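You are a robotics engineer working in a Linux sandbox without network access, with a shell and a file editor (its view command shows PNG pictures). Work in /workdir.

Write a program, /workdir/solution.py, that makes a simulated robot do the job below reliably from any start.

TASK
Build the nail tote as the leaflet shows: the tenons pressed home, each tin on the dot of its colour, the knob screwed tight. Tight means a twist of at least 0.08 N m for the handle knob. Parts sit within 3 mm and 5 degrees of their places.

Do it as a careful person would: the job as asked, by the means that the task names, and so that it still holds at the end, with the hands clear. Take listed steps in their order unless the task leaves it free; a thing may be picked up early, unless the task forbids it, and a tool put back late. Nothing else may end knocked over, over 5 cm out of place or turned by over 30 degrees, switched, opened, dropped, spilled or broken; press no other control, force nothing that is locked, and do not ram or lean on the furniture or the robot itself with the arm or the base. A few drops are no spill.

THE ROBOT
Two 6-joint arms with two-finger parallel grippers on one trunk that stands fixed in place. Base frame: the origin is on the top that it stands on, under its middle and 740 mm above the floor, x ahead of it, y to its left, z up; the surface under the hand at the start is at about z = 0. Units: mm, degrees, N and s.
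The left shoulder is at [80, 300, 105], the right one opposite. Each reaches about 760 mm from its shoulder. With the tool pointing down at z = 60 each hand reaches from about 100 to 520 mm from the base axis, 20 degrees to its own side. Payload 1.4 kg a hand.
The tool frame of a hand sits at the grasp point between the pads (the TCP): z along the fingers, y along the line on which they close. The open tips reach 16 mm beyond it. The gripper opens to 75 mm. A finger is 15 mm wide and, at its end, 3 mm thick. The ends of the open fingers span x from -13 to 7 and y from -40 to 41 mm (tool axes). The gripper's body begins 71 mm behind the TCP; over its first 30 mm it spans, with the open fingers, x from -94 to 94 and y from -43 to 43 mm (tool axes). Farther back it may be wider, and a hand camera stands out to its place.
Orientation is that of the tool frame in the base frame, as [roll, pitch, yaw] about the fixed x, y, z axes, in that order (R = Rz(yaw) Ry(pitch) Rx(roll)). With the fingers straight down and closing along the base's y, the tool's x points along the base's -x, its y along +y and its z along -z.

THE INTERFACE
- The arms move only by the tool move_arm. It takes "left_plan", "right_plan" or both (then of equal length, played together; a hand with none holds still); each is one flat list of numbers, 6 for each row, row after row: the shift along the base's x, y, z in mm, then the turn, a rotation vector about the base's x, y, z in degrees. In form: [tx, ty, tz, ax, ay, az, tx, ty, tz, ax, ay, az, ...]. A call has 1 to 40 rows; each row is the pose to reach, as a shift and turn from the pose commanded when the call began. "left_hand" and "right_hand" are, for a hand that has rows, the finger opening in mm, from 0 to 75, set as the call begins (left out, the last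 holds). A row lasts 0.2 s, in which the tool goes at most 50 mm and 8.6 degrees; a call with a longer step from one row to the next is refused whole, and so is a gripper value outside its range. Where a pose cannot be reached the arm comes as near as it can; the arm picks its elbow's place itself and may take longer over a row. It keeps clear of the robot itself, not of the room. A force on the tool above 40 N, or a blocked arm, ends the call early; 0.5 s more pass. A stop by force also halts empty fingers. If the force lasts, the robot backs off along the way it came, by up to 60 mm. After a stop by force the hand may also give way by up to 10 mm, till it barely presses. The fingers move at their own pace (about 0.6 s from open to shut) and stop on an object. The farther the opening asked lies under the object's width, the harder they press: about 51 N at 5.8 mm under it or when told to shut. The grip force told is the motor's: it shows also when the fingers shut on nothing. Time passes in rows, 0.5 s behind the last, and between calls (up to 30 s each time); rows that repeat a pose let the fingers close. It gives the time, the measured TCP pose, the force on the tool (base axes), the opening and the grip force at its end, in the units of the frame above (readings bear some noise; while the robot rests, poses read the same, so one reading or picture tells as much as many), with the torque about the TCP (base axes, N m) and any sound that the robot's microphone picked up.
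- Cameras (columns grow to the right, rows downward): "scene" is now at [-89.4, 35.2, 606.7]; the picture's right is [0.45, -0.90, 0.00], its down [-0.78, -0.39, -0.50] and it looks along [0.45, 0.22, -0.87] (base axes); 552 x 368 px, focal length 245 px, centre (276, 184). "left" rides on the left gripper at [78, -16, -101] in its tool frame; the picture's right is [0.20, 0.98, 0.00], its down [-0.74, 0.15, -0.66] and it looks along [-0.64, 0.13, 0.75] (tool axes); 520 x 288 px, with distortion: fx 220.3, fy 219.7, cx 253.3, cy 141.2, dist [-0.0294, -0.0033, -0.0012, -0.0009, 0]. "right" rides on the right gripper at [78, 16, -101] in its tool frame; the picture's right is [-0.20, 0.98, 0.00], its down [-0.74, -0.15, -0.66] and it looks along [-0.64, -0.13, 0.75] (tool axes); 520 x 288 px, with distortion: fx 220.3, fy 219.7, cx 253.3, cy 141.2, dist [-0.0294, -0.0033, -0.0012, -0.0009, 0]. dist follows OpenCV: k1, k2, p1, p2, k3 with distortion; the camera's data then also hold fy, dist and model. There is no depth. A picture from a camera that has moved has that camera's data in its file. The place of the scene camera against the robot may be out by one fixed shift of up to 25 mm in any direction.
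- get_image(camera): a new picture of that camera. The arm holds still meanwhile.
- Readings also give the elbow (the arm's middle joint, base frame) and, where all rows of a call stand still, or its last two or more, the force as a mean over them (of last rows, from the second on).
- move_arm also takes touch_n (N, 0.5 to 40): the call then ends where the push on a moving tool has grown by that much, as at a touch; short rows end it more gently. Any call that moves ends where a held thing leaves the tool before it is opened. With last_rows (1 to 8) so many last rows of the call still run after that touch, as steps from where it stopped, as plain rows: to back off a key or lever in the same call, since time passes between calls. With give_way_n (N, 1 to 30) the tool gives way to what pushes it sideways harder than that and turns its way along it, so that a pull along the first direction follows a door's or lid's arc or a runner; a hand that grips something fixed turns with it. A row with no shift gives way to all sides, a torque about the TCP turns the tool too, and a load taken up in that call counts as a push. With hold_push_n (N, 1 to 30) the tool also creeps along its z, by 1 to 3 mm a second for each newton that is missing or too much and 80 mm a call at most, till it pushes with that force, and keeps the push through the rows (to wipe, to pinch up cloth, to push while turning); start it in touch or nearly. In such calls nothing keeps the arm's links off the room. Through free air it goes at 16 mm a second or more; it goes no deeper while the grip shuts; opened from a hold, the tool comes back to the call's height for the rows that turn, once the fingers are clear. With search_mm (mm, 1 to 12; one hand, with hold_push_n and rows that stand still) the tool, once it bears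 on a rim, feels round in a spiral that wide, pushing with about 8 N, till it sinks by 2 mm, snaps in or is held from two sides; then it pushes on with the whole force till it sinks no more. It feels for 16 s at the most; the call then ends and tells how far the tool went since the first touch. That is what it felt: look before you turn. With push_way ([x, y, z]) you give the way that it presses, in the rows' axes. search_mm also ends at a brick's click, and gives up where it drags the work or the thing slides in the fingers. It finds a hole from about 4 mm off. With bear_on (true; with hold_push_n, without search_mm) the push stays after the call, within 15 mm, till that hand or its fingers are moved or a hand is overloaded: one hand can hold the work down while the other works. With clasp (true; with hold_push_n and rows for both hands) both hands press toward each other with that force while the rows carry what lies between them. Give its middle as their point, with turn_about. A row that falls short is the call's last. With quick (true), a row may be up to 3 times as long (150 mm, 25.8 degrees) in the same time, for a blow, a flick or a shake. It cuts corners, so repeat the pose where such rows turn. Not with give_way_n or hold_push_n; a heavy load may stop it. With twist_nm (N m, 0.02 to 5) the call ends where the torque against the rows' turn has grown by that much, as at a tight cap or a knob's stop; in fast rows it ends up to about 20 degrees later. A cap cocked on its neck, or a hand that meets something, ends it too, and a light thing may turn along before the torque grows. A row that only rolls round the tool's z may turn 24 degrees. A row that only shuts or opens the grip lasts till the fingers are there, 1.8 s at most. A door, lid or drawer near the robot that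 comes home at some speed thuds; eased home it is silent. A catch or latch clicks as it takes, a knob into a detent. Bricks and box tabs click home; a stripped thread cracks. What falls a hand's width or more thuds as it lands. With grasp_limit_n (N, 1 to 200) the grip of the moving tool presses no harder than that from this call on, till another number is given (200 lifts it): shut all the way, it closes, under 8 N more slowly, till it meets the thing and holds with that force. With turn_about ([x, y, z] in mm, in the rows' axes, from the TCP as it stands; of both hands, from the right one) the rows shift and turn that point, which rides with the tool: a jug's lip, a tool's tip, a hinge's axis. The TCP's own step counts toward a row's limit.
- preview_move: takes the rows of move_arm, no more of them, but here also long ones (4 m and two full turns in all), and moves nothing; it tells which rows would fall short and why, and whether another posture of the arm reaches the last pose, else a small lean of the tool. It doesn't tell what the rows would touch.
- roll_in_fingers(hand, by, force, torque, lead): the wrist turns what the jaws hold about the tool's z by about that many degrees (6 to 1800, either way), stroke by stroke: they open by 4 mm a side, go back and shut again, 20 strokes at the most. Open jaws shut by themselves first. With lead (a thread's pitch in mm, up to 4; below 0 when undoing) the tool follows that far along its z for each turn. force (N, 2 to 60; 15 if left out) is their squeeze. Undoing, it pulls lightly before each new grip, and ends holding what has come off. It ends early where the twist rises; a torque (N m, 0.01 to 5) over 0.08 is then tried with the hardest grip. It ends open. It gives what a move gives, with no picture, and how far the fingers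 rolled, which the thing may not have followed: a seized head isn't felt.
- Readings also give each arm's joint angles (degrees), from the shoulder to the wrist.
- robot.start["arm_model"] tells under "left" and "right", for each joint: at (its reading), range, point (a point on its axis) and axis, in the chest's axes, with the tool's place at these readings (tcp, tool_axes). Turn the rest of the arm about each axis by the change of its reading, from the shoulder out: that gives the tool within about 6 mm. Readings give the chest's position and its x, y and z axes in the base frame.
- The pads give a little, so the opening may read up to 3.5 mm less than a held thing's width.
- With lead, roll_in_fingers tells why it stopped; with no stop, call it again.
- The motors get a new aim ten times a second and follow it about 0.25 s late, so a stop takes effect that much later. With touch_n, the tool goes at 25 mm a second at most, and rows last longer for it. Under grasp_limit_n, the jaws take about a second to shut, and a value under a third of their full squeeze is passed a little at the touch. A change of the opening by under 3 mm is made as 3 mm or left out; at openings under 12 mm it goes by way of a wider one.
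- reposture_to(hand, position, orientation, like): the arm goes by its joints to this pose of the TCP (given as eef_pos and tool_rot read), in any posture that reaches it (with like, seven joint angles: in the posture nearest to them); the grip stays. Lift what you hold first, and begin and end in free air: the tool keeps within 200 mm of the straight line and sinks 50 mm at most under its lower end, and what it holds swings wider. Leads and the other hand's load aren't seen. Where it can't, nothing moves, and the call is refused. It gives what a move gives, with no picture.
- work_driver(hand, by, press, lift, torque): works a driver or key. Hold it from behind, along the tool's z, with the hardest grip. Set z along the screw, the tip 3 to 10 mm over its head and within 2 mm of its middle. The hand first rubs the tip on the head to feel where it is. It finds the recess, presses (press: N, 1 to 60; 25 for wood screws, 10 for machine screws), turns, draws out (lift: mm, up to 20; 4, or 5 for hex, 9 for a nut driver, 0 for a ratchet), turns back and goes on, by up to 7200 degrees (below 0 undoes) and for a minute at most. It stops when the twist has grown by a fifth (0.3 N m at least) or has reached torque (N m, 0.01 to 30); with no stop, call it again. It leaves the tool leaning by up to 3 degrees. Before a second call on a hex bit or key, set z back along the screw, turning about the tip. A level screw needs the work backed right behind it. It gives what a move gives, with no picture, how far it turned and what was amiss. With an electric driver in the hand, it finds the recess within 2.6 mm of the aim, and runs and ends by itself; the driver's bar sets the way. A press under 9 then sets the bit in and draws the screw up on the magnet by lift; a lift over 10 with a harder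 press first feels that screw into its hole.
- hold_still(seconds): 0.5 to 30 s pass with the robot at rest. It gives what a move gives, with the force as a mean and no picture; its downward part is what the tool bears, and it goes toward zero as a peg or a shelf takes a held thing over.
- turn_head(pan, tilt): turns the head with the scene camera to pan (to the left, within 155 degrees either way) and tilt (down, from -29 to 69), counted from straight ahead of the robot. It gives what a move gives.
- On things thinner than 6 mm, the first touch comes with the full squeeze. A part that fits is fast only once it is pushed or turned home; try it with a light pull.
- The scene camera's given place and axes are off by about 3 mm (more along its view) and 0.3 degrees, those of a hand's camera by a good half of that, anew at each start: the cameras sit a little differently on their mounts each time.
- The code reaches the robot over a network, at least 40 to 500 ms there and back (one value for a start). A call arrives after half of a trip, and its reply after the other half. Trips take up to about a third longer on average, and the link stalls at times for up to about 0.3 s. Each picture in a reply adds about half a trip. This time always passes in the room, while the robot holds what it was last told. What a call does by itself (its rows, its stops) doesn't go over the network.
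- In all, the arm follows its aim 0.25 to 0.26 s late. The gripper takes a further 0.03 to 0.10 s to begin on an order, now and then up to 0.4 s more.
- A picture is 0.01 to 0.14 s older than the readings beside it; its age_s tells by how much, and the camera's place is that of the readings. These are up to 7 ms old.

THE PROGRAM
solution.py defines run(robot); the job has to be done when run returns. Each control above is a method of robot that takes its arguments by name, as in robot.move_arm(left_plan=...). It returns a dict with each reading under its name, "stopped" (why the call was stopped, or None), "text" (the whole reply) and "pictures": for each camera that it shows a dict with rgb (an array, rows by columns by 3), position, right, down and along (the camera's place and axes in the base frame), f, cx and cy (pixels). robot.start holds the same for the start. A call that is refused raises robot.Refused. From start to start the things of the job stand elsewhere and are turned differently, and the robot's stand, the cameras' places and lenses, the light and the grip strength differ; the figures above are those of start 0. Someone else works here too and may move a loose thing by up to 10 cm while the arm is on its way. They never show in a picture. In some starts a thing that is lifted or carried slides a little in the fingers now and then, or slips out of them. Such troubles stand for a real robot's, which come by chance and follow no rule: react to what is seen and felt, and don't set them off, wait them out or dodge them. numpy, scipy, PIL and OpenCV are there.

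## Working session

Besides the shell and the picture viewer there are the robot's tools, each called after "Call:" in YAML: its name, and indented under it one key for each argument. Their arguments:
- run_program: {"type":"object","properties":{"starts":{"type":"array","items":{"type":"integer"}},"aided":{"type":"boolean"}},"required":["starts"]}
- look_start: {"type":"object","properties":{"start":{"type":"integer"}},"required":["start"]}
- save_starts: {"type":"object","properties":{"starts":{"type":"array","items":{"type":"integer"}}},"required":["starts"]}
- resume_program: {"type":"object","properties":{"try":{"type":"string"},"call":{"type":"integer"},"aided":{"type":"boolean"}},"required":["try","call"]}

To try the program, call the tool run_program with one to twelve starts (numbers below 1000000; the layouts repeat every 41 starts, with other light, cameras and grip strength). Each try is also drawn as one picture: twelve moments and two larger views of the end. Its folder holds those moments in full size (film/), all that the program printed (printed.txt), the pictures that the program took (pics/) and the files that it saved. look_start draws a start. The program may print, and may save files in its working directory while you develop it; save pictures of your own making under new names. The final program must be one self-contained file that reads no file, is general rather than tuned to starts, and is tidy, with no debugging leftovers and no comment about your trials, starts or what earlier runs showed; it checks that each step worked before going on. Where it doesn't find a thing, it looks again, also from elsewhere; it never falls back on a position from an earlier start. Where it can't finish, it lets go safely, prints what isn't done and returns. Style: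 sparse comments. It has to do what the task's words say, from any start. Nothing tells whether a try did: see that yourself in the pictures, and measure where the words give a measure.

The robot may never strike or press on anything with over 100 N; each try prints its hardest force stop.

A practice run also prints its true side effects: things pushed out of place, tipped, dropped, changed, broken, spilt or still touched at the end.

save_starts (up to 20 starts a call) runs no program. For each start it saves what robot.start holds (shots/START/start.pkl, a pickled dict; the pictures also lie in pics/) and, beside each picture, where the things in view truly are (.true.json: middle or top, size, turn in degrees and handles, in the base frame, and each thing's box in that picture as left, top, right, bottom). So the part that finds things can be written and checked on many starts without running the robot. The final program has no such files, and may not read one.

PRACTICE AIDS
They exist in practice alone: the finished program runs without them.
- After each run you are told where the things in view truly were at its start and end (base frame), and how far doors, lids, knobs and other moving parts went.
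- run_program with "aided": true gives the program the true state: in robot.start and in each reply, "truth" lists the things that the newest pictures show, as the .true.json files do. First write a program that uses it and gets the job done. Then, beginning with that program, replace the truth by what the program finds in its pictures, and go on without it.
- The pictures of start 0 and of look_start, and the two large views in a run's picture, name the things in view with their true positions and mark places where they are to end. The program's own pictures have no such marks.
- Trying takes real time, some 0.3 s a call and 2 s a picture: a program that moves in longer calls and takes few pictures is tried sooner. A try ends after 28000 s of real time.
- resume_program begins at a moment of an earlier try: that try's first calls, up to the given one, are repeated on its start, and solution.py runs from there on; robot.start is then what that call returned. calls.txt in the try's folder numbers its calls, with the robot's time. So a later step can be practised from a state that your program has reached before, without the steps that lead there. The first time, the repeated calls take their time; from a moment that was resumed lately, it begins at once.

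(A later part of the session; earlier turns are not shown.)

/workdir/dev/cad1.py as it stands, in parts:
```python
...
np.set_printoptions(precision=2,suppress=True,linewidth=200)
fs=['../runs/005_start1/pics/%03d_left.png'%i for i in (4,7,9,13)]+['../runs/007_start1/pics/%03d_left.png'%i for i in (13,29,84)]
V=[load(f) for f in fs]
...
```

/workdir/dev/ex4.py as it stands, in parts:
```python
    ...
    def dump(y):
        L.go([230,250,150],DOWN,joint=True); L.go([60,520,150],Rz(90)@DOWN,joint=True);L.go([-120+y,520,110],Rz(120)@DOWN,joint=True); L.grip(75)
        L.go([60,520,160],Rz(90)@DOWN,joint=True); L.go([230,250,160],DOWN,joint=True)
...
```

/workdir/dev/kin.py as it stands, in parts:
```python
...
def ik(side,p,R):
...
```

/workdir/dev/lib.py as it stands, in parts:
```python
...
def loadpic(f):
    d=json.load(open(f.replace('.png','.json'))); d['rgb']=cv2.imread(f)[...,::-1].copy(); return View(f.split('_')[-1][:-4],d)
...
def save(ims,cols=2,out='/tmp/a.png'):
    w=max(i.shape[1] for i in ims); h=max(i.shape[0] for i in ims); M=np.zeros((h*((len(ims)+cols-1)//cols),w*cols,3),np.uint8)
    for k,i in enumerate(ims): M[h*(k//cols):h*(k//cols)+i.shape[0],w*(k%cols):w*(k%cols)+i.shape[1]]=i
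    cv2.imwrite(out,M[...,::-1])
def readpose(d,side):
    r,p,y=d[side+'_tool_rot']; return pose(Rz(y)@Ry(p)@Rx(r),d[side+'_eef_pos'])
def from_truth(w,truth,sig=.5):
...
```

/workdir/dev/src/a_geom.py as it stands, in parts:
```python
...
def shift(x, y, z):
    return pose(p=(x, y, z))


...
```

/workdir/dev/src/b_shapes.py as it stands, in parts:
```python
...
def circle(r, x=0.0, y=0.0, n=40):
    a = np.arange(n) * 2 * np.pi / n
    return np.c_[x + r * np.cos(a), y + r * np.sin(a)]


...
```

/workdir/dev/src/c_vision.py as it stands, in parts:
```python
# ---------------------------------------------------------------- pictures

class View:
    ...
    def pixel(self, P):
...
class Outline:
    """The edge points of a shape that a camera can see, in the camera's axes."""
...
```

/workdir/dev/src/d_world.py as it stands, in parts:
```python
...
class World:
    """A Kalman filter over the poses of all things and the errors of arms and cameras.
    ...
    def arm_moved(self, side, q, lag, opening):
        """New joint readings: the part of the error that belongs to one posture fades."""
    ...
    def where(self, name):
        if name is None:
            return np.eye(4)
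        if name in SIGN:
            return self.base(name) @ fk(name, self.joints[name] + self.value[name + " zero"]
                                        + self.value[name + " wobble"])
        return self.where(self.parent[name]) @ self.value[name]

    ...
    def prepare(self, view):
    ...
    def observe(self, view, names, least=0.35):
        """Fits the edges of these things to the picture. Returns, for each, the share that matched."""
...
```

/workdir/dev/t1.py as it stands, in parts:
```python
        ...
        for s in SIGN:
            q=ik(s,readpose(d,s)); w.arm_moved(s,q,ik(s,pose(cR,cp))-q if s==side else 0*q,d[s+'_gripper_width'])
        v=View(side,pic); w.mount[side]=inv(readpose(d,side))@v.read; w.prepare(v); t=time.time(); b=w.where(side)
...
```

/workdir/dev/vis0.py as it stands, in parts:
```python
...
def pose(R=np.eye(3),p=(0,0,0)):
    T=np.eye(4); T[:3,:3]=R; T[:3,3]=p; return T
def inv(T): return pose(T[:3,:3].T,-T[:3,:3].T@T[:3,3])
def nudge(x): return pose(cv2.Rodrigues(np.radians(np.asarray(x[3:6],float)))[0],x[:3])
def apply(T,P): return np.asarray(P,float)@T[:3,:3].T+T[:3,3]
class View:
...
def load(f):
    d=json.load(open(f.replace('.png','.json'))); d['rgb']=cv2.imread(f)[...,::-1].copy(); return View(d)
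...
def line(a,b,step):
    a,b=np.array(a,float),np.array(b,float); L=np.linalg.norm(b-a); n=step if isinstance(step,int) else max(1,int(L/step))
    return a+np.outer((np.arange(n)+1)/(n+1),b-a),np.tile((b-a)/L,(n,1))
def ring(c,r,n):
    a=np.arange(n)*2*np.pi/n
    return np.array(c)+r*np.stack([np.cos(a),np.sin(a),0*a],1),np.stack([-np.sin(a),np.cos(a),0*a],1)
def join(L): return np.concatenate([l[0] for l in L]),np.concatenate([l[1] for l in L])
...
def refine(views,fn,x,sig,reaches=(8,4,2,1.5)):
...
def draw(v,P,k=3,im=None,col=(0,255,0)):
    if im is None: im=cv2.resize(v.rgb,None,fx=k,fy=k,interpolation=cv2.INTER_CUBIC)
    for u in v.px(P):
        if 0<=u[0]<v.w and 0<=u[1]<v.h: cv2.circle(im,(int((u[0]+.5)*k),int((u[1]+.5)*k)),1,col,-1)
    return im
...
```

View /tmp/a.png

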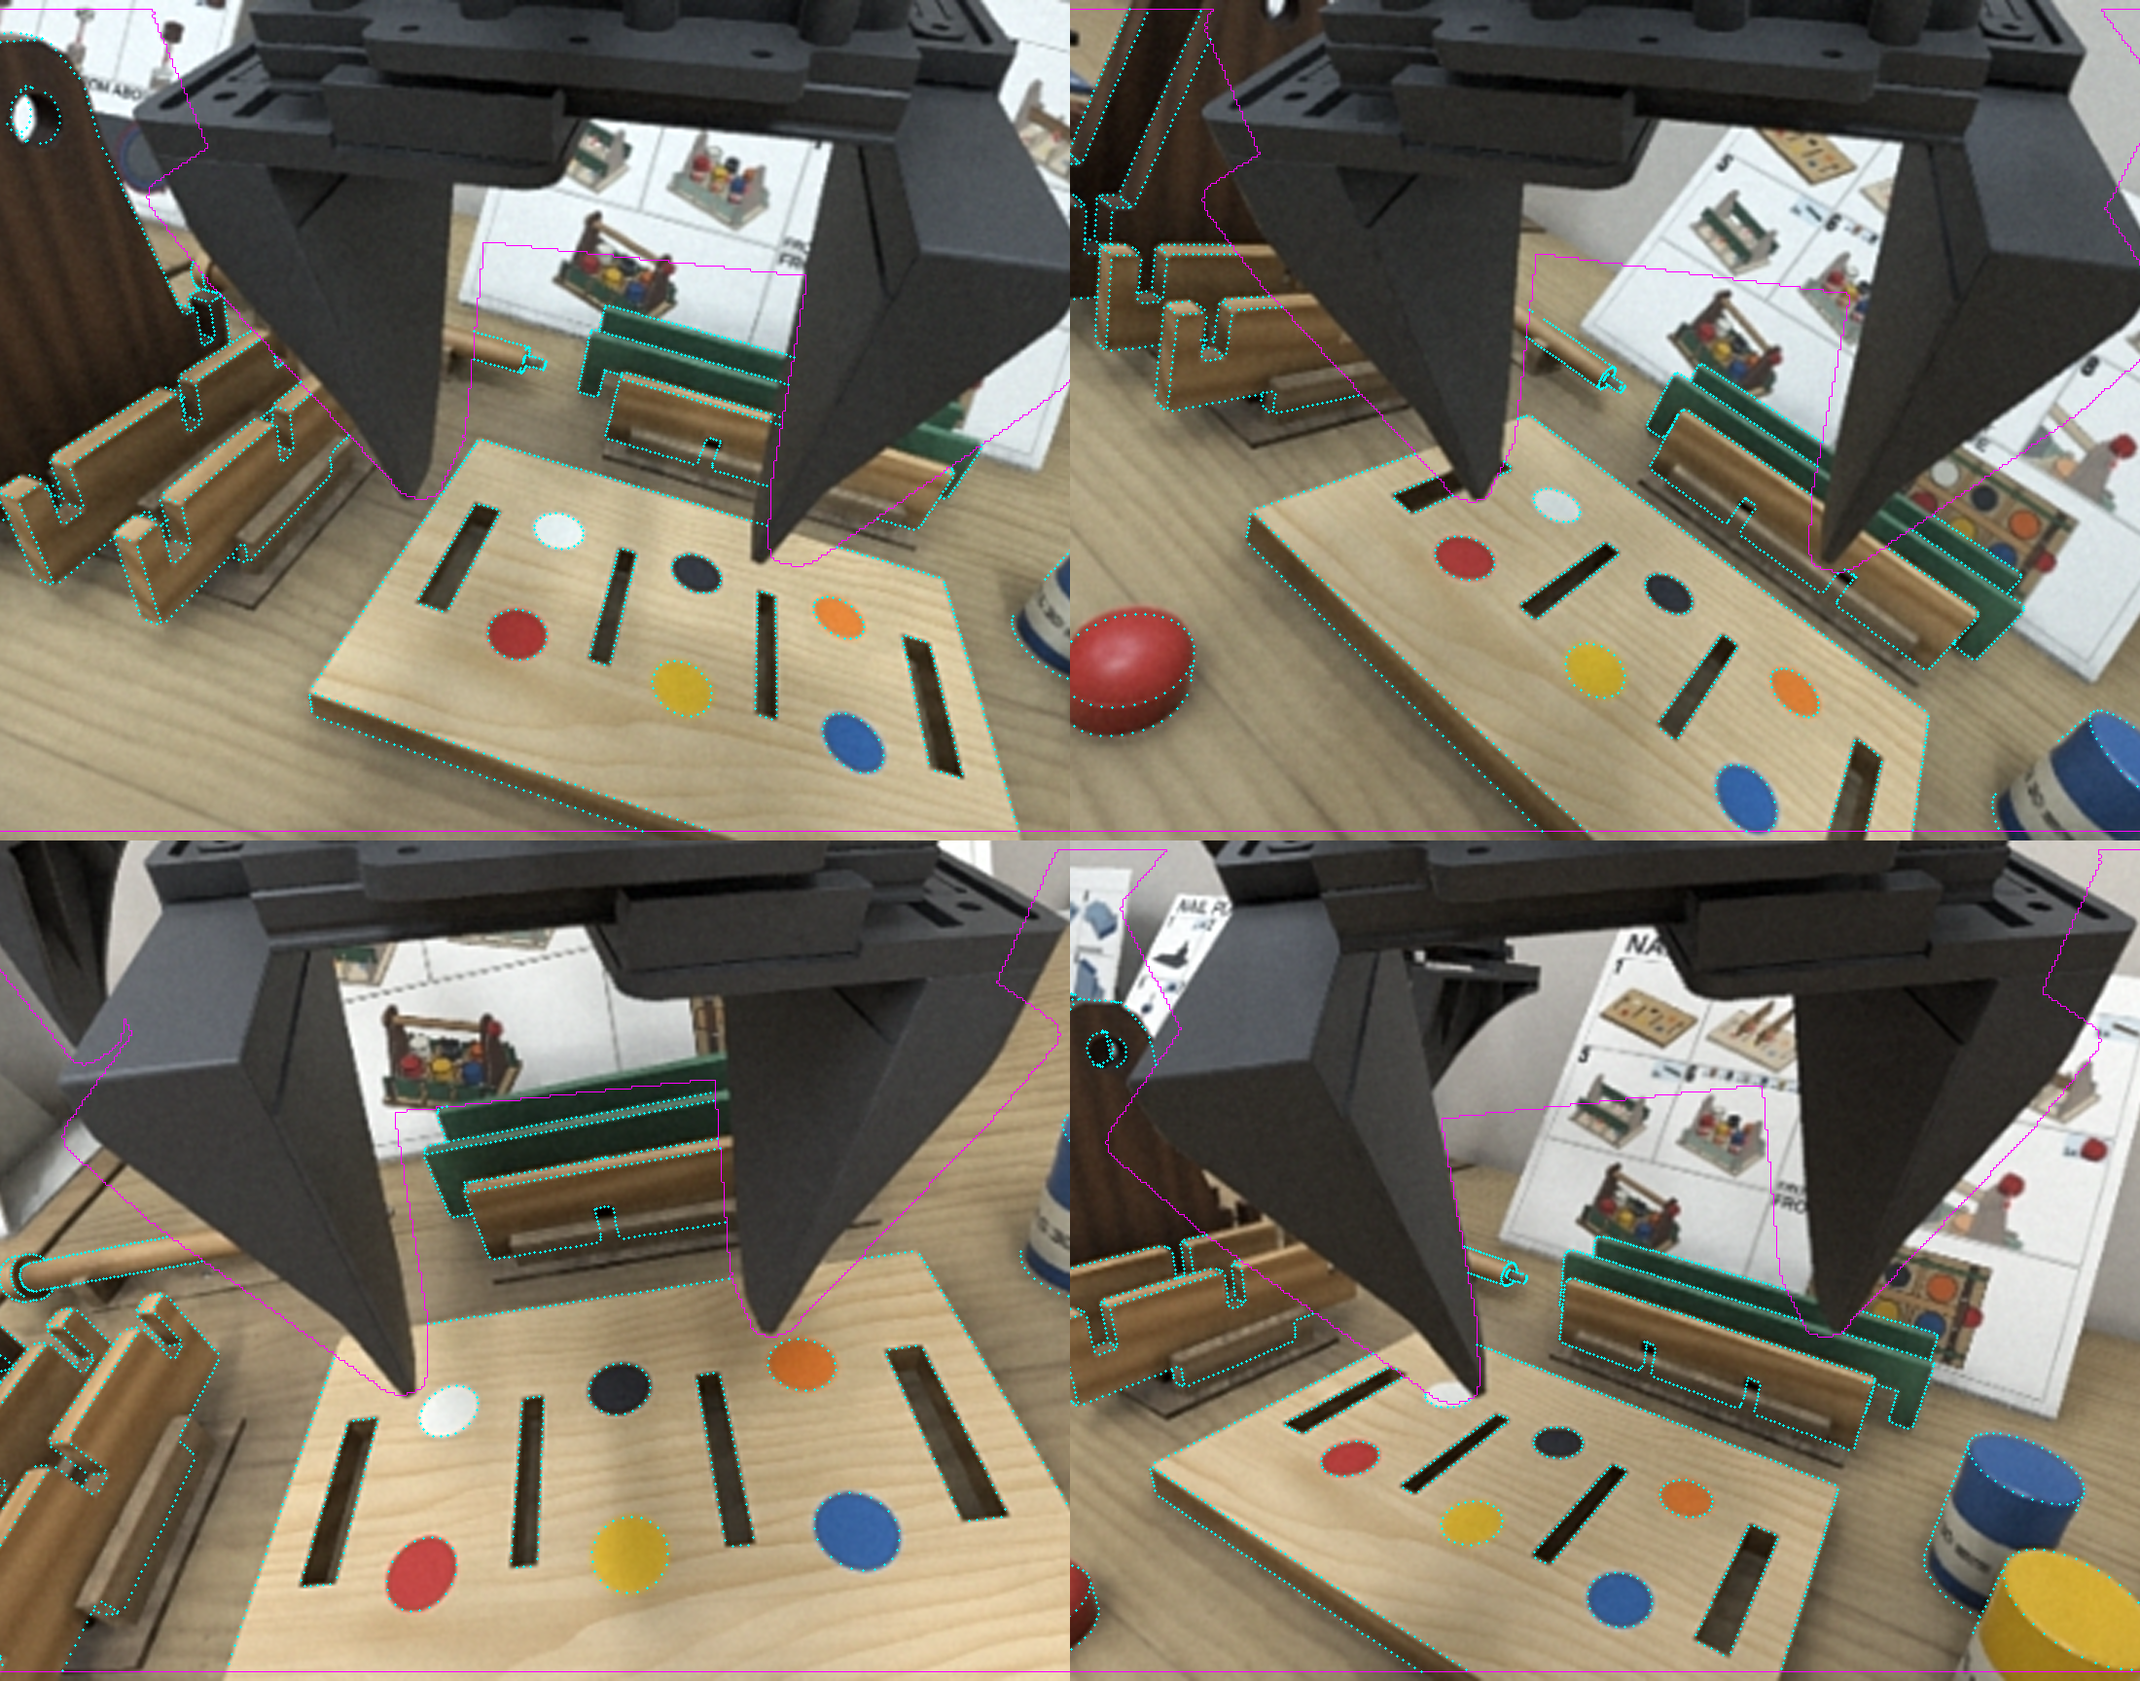

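```bash
cd /workdir/dev; cat > cad3.py <<'EOF'
import vis0 as A
from lib import *
items=[]
def add(pic,d,side,key,w):
    v=A.View(pic); X=inv(readpose(d,side))@v.T; items.append((v,X,key,w))
for s in range(0,30,2):
    d=pickle.load(open(f'../shots/{s}/start.pkl','rb'))
    for side in SIGN: add(d['pictures'][side],d,side,(s,side),d[side+'_gripper_width'])
X1=None
d=pickle.load(open(f'../shots/1/start.pkl','rb')); add(d['pictures']['left'],d,'left',(1,'left'),75); X1=items[-1][1]
for n,w in ((5,75),(8,50),(10,25),(18,22),(48,20),(70,30)): items.append((A.load('../runs/007_start1/pics/%03d_left.png'%n),X1,(1,'left'),w))
keys=list(dict.fromkeys(i[2] for i in items))
def model(c,w):
    L=[]
    for s in (-1,1):
        m=np.array([1,s,1]); o=np.array([0,w/2,0])
        L.append(A.line((np.array([c[0],c[1],12])+o)*m,(np.array([c[2],c[3],-30])+o)*m,14))
        L.append(A.line((np.array([c[4],c[5],10])+o)*m,(np.array([c[6],c[7],-20])+o)*m,14))
        L.append(A.line((np.array([c[8],0.5,c[9]])+o)*m,(np.array([c[8],2.5,c[9]])+o)*m,2))
    return A.join(L)
def one(c,m,it):
    P,D=model(c,it[3]); T=inv(it[1]@nudge(m)); return apply(T,P),D@T[:3,:3].T
c=np.array([5,3,8,16,-13,0,-40,0,3,16.]); M={k:np.zeros(6) for k in keys}
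for reach in ((10,6),(6,4),(4,3),(3,2),(2,1.5),(1.5,1.5),(1.5,1)):
    def fn(x): return [one(x[:10],np.r_[x[10+3*keys.index(i[2]):13+3*keys.index(i[2])],0,0,0],i) for i in items]
    if reach==(10,6): x=np.r_[c,np.zeros(3*len(keys))]; sig=np.r_[[3,2,3,5,4,.5,8,.5,2,.5],[1.7]*(3*len(keys))]
    x0=np.r_[c,np.zeros(3*len(keys))]
    y,s,r=A.refine([i[0] for i in items],lambda y:fn(y),x0,sig,(10,6,4,3,2,1.5,1)); x=y; break
print(x[:10],s[:10],r); m=x[10:].reshape(-1,3); print(m.mean(0),m.std(0),m[-1],s[10:16])
R=fn(x); save([A.draw(items[k][0],R[k][0],3)[250:750,350:1250][::-1,::-1] for k in (0,3,-5,-2)])
pickle.dump(x,open('finger.pkl','wb'))
EOF
time python3 cad3.py
```

```text
[  4.88   3.38   7.39  12.38  -9.36  -0.33 -36.32   1.25   5.55  16.08] [0.37 0.2  0.38 0.25 0.56 0.09 0.55 0.09 0.46 0.49] 0.1891035458220749
[-0.26  0.04  0.01] [1.1  1.14 2.18] [ 0.43 -0.58 -0.16] [0.09 0.35 0.41 0.1  0.34 0.42]
real	0m18.594s
user	0m21.195s
sys	0m0.237s
```

View /tmp/a.png

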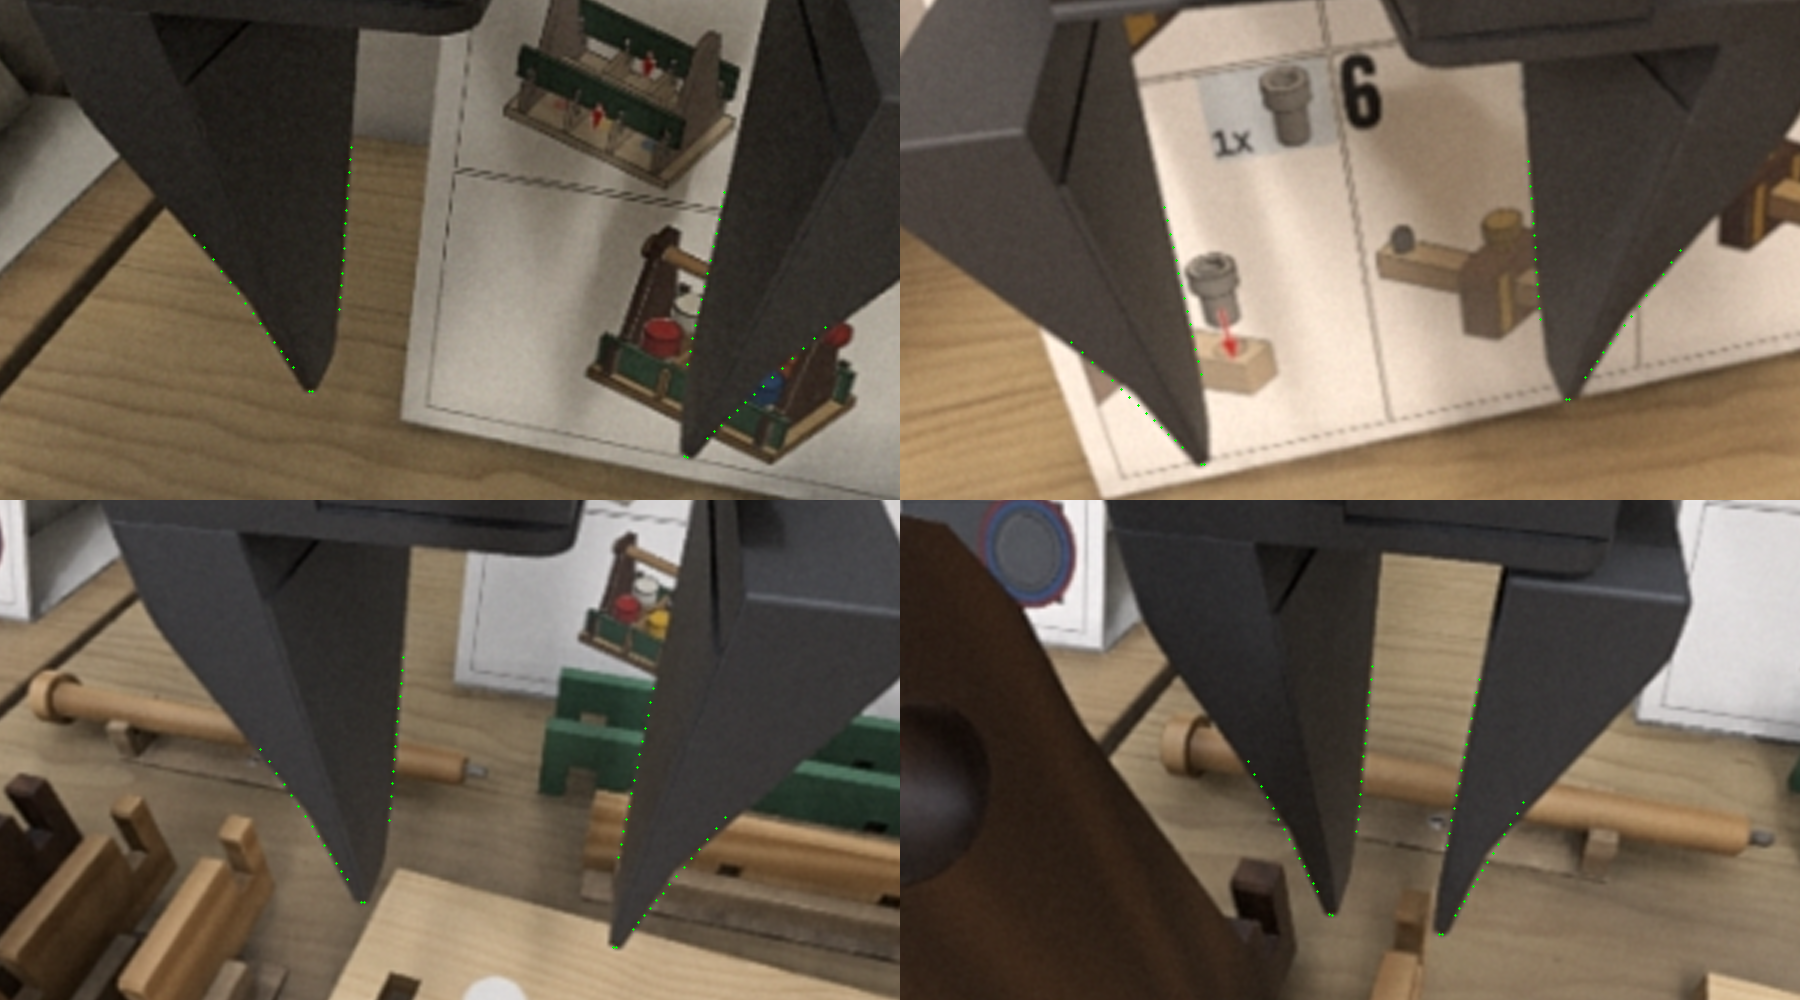

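```bash
cd /workdir/dev; python3 - <<'EOF'
s=open('cad3.py').read()
s=s.replace("""        L.append(A.line((np.array([c[0],c[1],12])+o)*m,(np.array([c[2],c[3],-30])+o)*m,14))
""","""        L.append(A.line((np.array([c[0],c[1],13])+o)*m,(np.array([c[10],c[11],-4])+o)*m,7))
        L.append(A.line((np.array([c[12],c[13],-16])+o)*m,(np.array([c[2],c[3],-38])+o)*m,10))
""").replace("3,16.])","3,16.,6,6,7,8])").replace("x[:10]","x[:14]").replace("10+3*","14+3*").replace("13+3*","17+3*").replace("x[10:]","x[14:]").replace("2,.5],","2,.5,2,2,2,2],").replace("s[:10]","s[:14]")
exec(s)
EOF
cat > cad4.py <<'EOF'
import vis0 as A
from lib import *
data=[]
for run,st in (('008_start3',3),('008_start10',10)):
    out=pickle.load(open(f'../runs/{run}/cal.pkl','rb')); w=World()
    from_truth(w,json.load(open(f'../shots/{st}/pics/000_scene.true.json'))['things'])
    for n,(side,d,pic,truth,cp,cR) in enumerate(out):
        for s in SIGN:
            q=ik(s,readpose(d,s)); w.arm_moved(s,q,ik(s,pose(cR,cp))-q if s==side else 0*q,d[s+'_gripper_width'])
        v=View(side,pic); w.mount[side]=inv(readpose(d,side))@v.read; w.prepare(v)
        r=w.observe(v,['floor'])
        if r: data.append((st,v,inv(w.eye(v)),{k:w.where(k) for k in w.kind}))
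pickle.dump(data,open('views.pkl','wb')) if 0 else None
def crop(v,T,size,k=220):
    c=v.pixel(T[:3,3]); r=size/T[2,3]*220
    M=np.array([[-k/2/r,0,k/2+c[0]*k/2/r],[0,-k/2/r,k/2+c[1]*k/2/r]]); return M
ims=[]
for name,off,size in (('end 1',[0,0,135],35),('rod',[-103,0,0],25),('rod',[103,0,0],20),('knob',[0,0,11],22),('yellow',[0,0,29],45),('floor',[-118,-75,-7],25),('floor',[118,-75,-7],25)):
    c=[]
    for st,v,B,Wd in data:
        T=B@Wd[name]@shift(*off); uv=v.pixel(T[:3,3])
        if T[2,3]>40 and 20<uv[0]<500 and 15<uv[1]<270 and v.free[int(uv[1]),int(uv[0])]: c.append((T[2,3],v,T,B@Wd[name]))
    c.sort(key=lambda a:a[0])
    for z,v,T,F in c[:2]:
        M=crop(v,T,size,300); im=cv2.warpAffine(v.rgb,M,(300,300),flags=cv2.INTER_CUBIC)
        o=Outline(v,SHAPES[w.kind[name]],F,[(p,F) for p in SHAPES[w.kind[name]]])
        for u in v.pixel(o.points)@M[:,:2].T+M[:,2]: cv2.circle(im,(int(u[0]),int(u[1])),1,(0,255,255),-1)
        ims.append(im)
save(ims,5)
EOF
python3 cad4.py
```

```text
[  6.27   3.09   6.47  18.22  -9.62  -0.26 -36.48   1.3    5.48  16.08   6.2    6.15   6.45   9.04] [0.35 0.16 0.33 0.21 0.54 0.09 0.52 0.08 0.46 0.49 0.34 0.15 0.33 0.21] 0.12737622155910708
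[-0.26  0.04 -0.02] [1.09 1.19 2.23] [ 0.42 -0.44 -0.32] [0.34 0.15 0.33 0.21 0.08 0.32]
```

View /tmp/a.png

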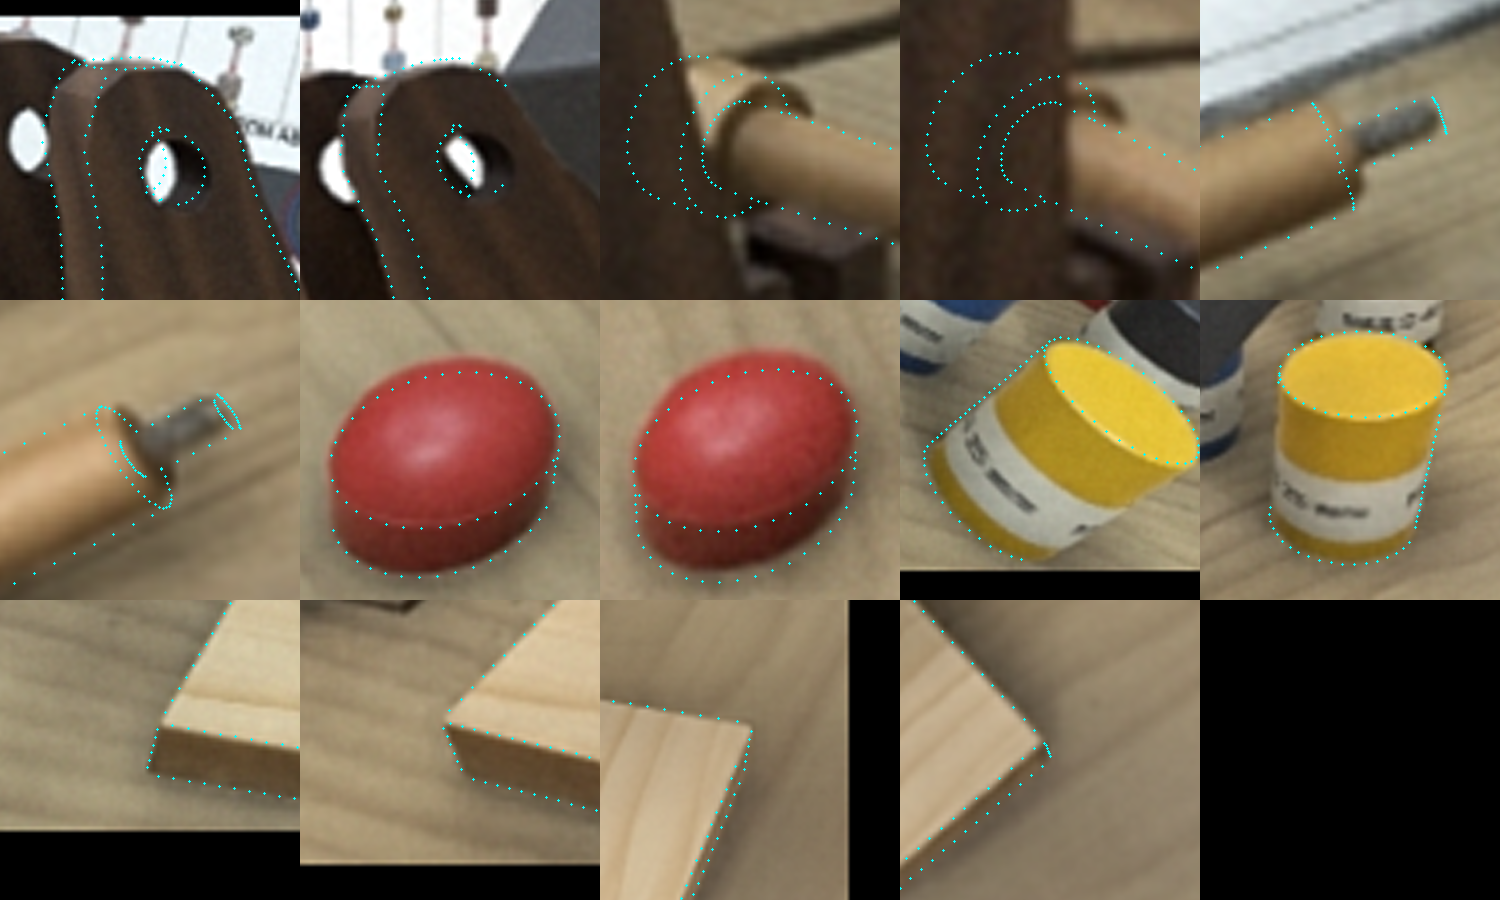

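```bash
cd /workdir/dev; cat > cad5.py <<'EOF'
import vis0 as A
from lib import *
log=pickle.load(open('../runs/007_start1/log.pkl','rb'))
files=sorted(glob.glob('../runs/007_start1/pics/*.png'))[3:]
w=World(); from_truth(w,json.load(open('../shots/1/pics/000_scene.true.json'))['things'])
k=0; V=[]
for l in log:
    if 'left_eef_pos' in l: d=l
    if 'pic' in l:
        f=files[k]; k+=1
        if l['pic']!='left' or k>13: continue
        for s in SIGN: w.arm_moved(s,ik(s,readpose(d,s)),np.zeros(6),d[s+'_gripper_width'])
        v=loadpic(f); w.mount['left']=inv(readpose(d,'left'))@v.read; w.prepare(v)
        r=w.observe(v,['floor','long','side 1','side 2'])
        if f[-12:-9] in('018','048','070'):
            a=A.load(f); a.free=v.free; V.append((a,inv(w.eye(v))@w.where('end 1'),v))
def model(c,face):
    x1,z1,x2,z2,x3,zh,r=c; L=[]
    h=[(46,40),(x1,z1),(x2,z2),(x3,154)]; o=h+[(-a,b) for a,b in h[::-1]]
    for (a,b),n in zip(zip(o,o[1:]),(20,8,6,6,6,8,20)):
        # far side: near face is the silhouette; near side: both faces
        ys=[-6] if a[0]+b[0]>0 else [6,-6]
        for y in ys: L.append(A.line([a[0],y,a[1]],[b[0],y,b[1]],n))
    P,D=A.ring([0,0,0],r,30); L.append((P[:,[0,2,1]]+[0,-6,zh],D[:,[0,2,1]]))
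    return A.join(L)
V=V[:2]
def fn(x):
    out=[]
    for i,(a,T,v) in enumerate(V):
        P,D=model(x[:7],0); M=T@nudge(x[7:13])@nudge(x[13+6*i:19+6*i]); out.append((apply(M,P),D@M[:3,:3].T))
    return out
for a,_,_ in V: a.img*=2.5
x,s,r=A.refine([v[0] for v in V],fn,[22,120,19,143,9,132,8.5]+[0]*18,[4]*7+[1,1,.3,1.5,.2,1]+[.3,.3,.3,.1,.1,.1]*2,(8,6,4,3,2,1.5))
print(x[:13],s[:7],r)
R=fn(x); ims=[]
for (a,T,v),(P,D) in zip(V,R):
    a.rgb=np.clip(a.rgb*2.,0,255).astype(np.uint8); ims.append(A.draw(a,P,2)[::-1,::-1][:,:520])
save(ims)
EOF
python3 cad5.py
```

```text
[ 23.08 120.88  20.47 143.84   8.82 129.79   8.6   -0.4    0.45   0.02  -0.14  -0.     0.02] [0.16 0.5  0.15 0.31 0.22 0.15 0.06] 0.18825097273218383
```

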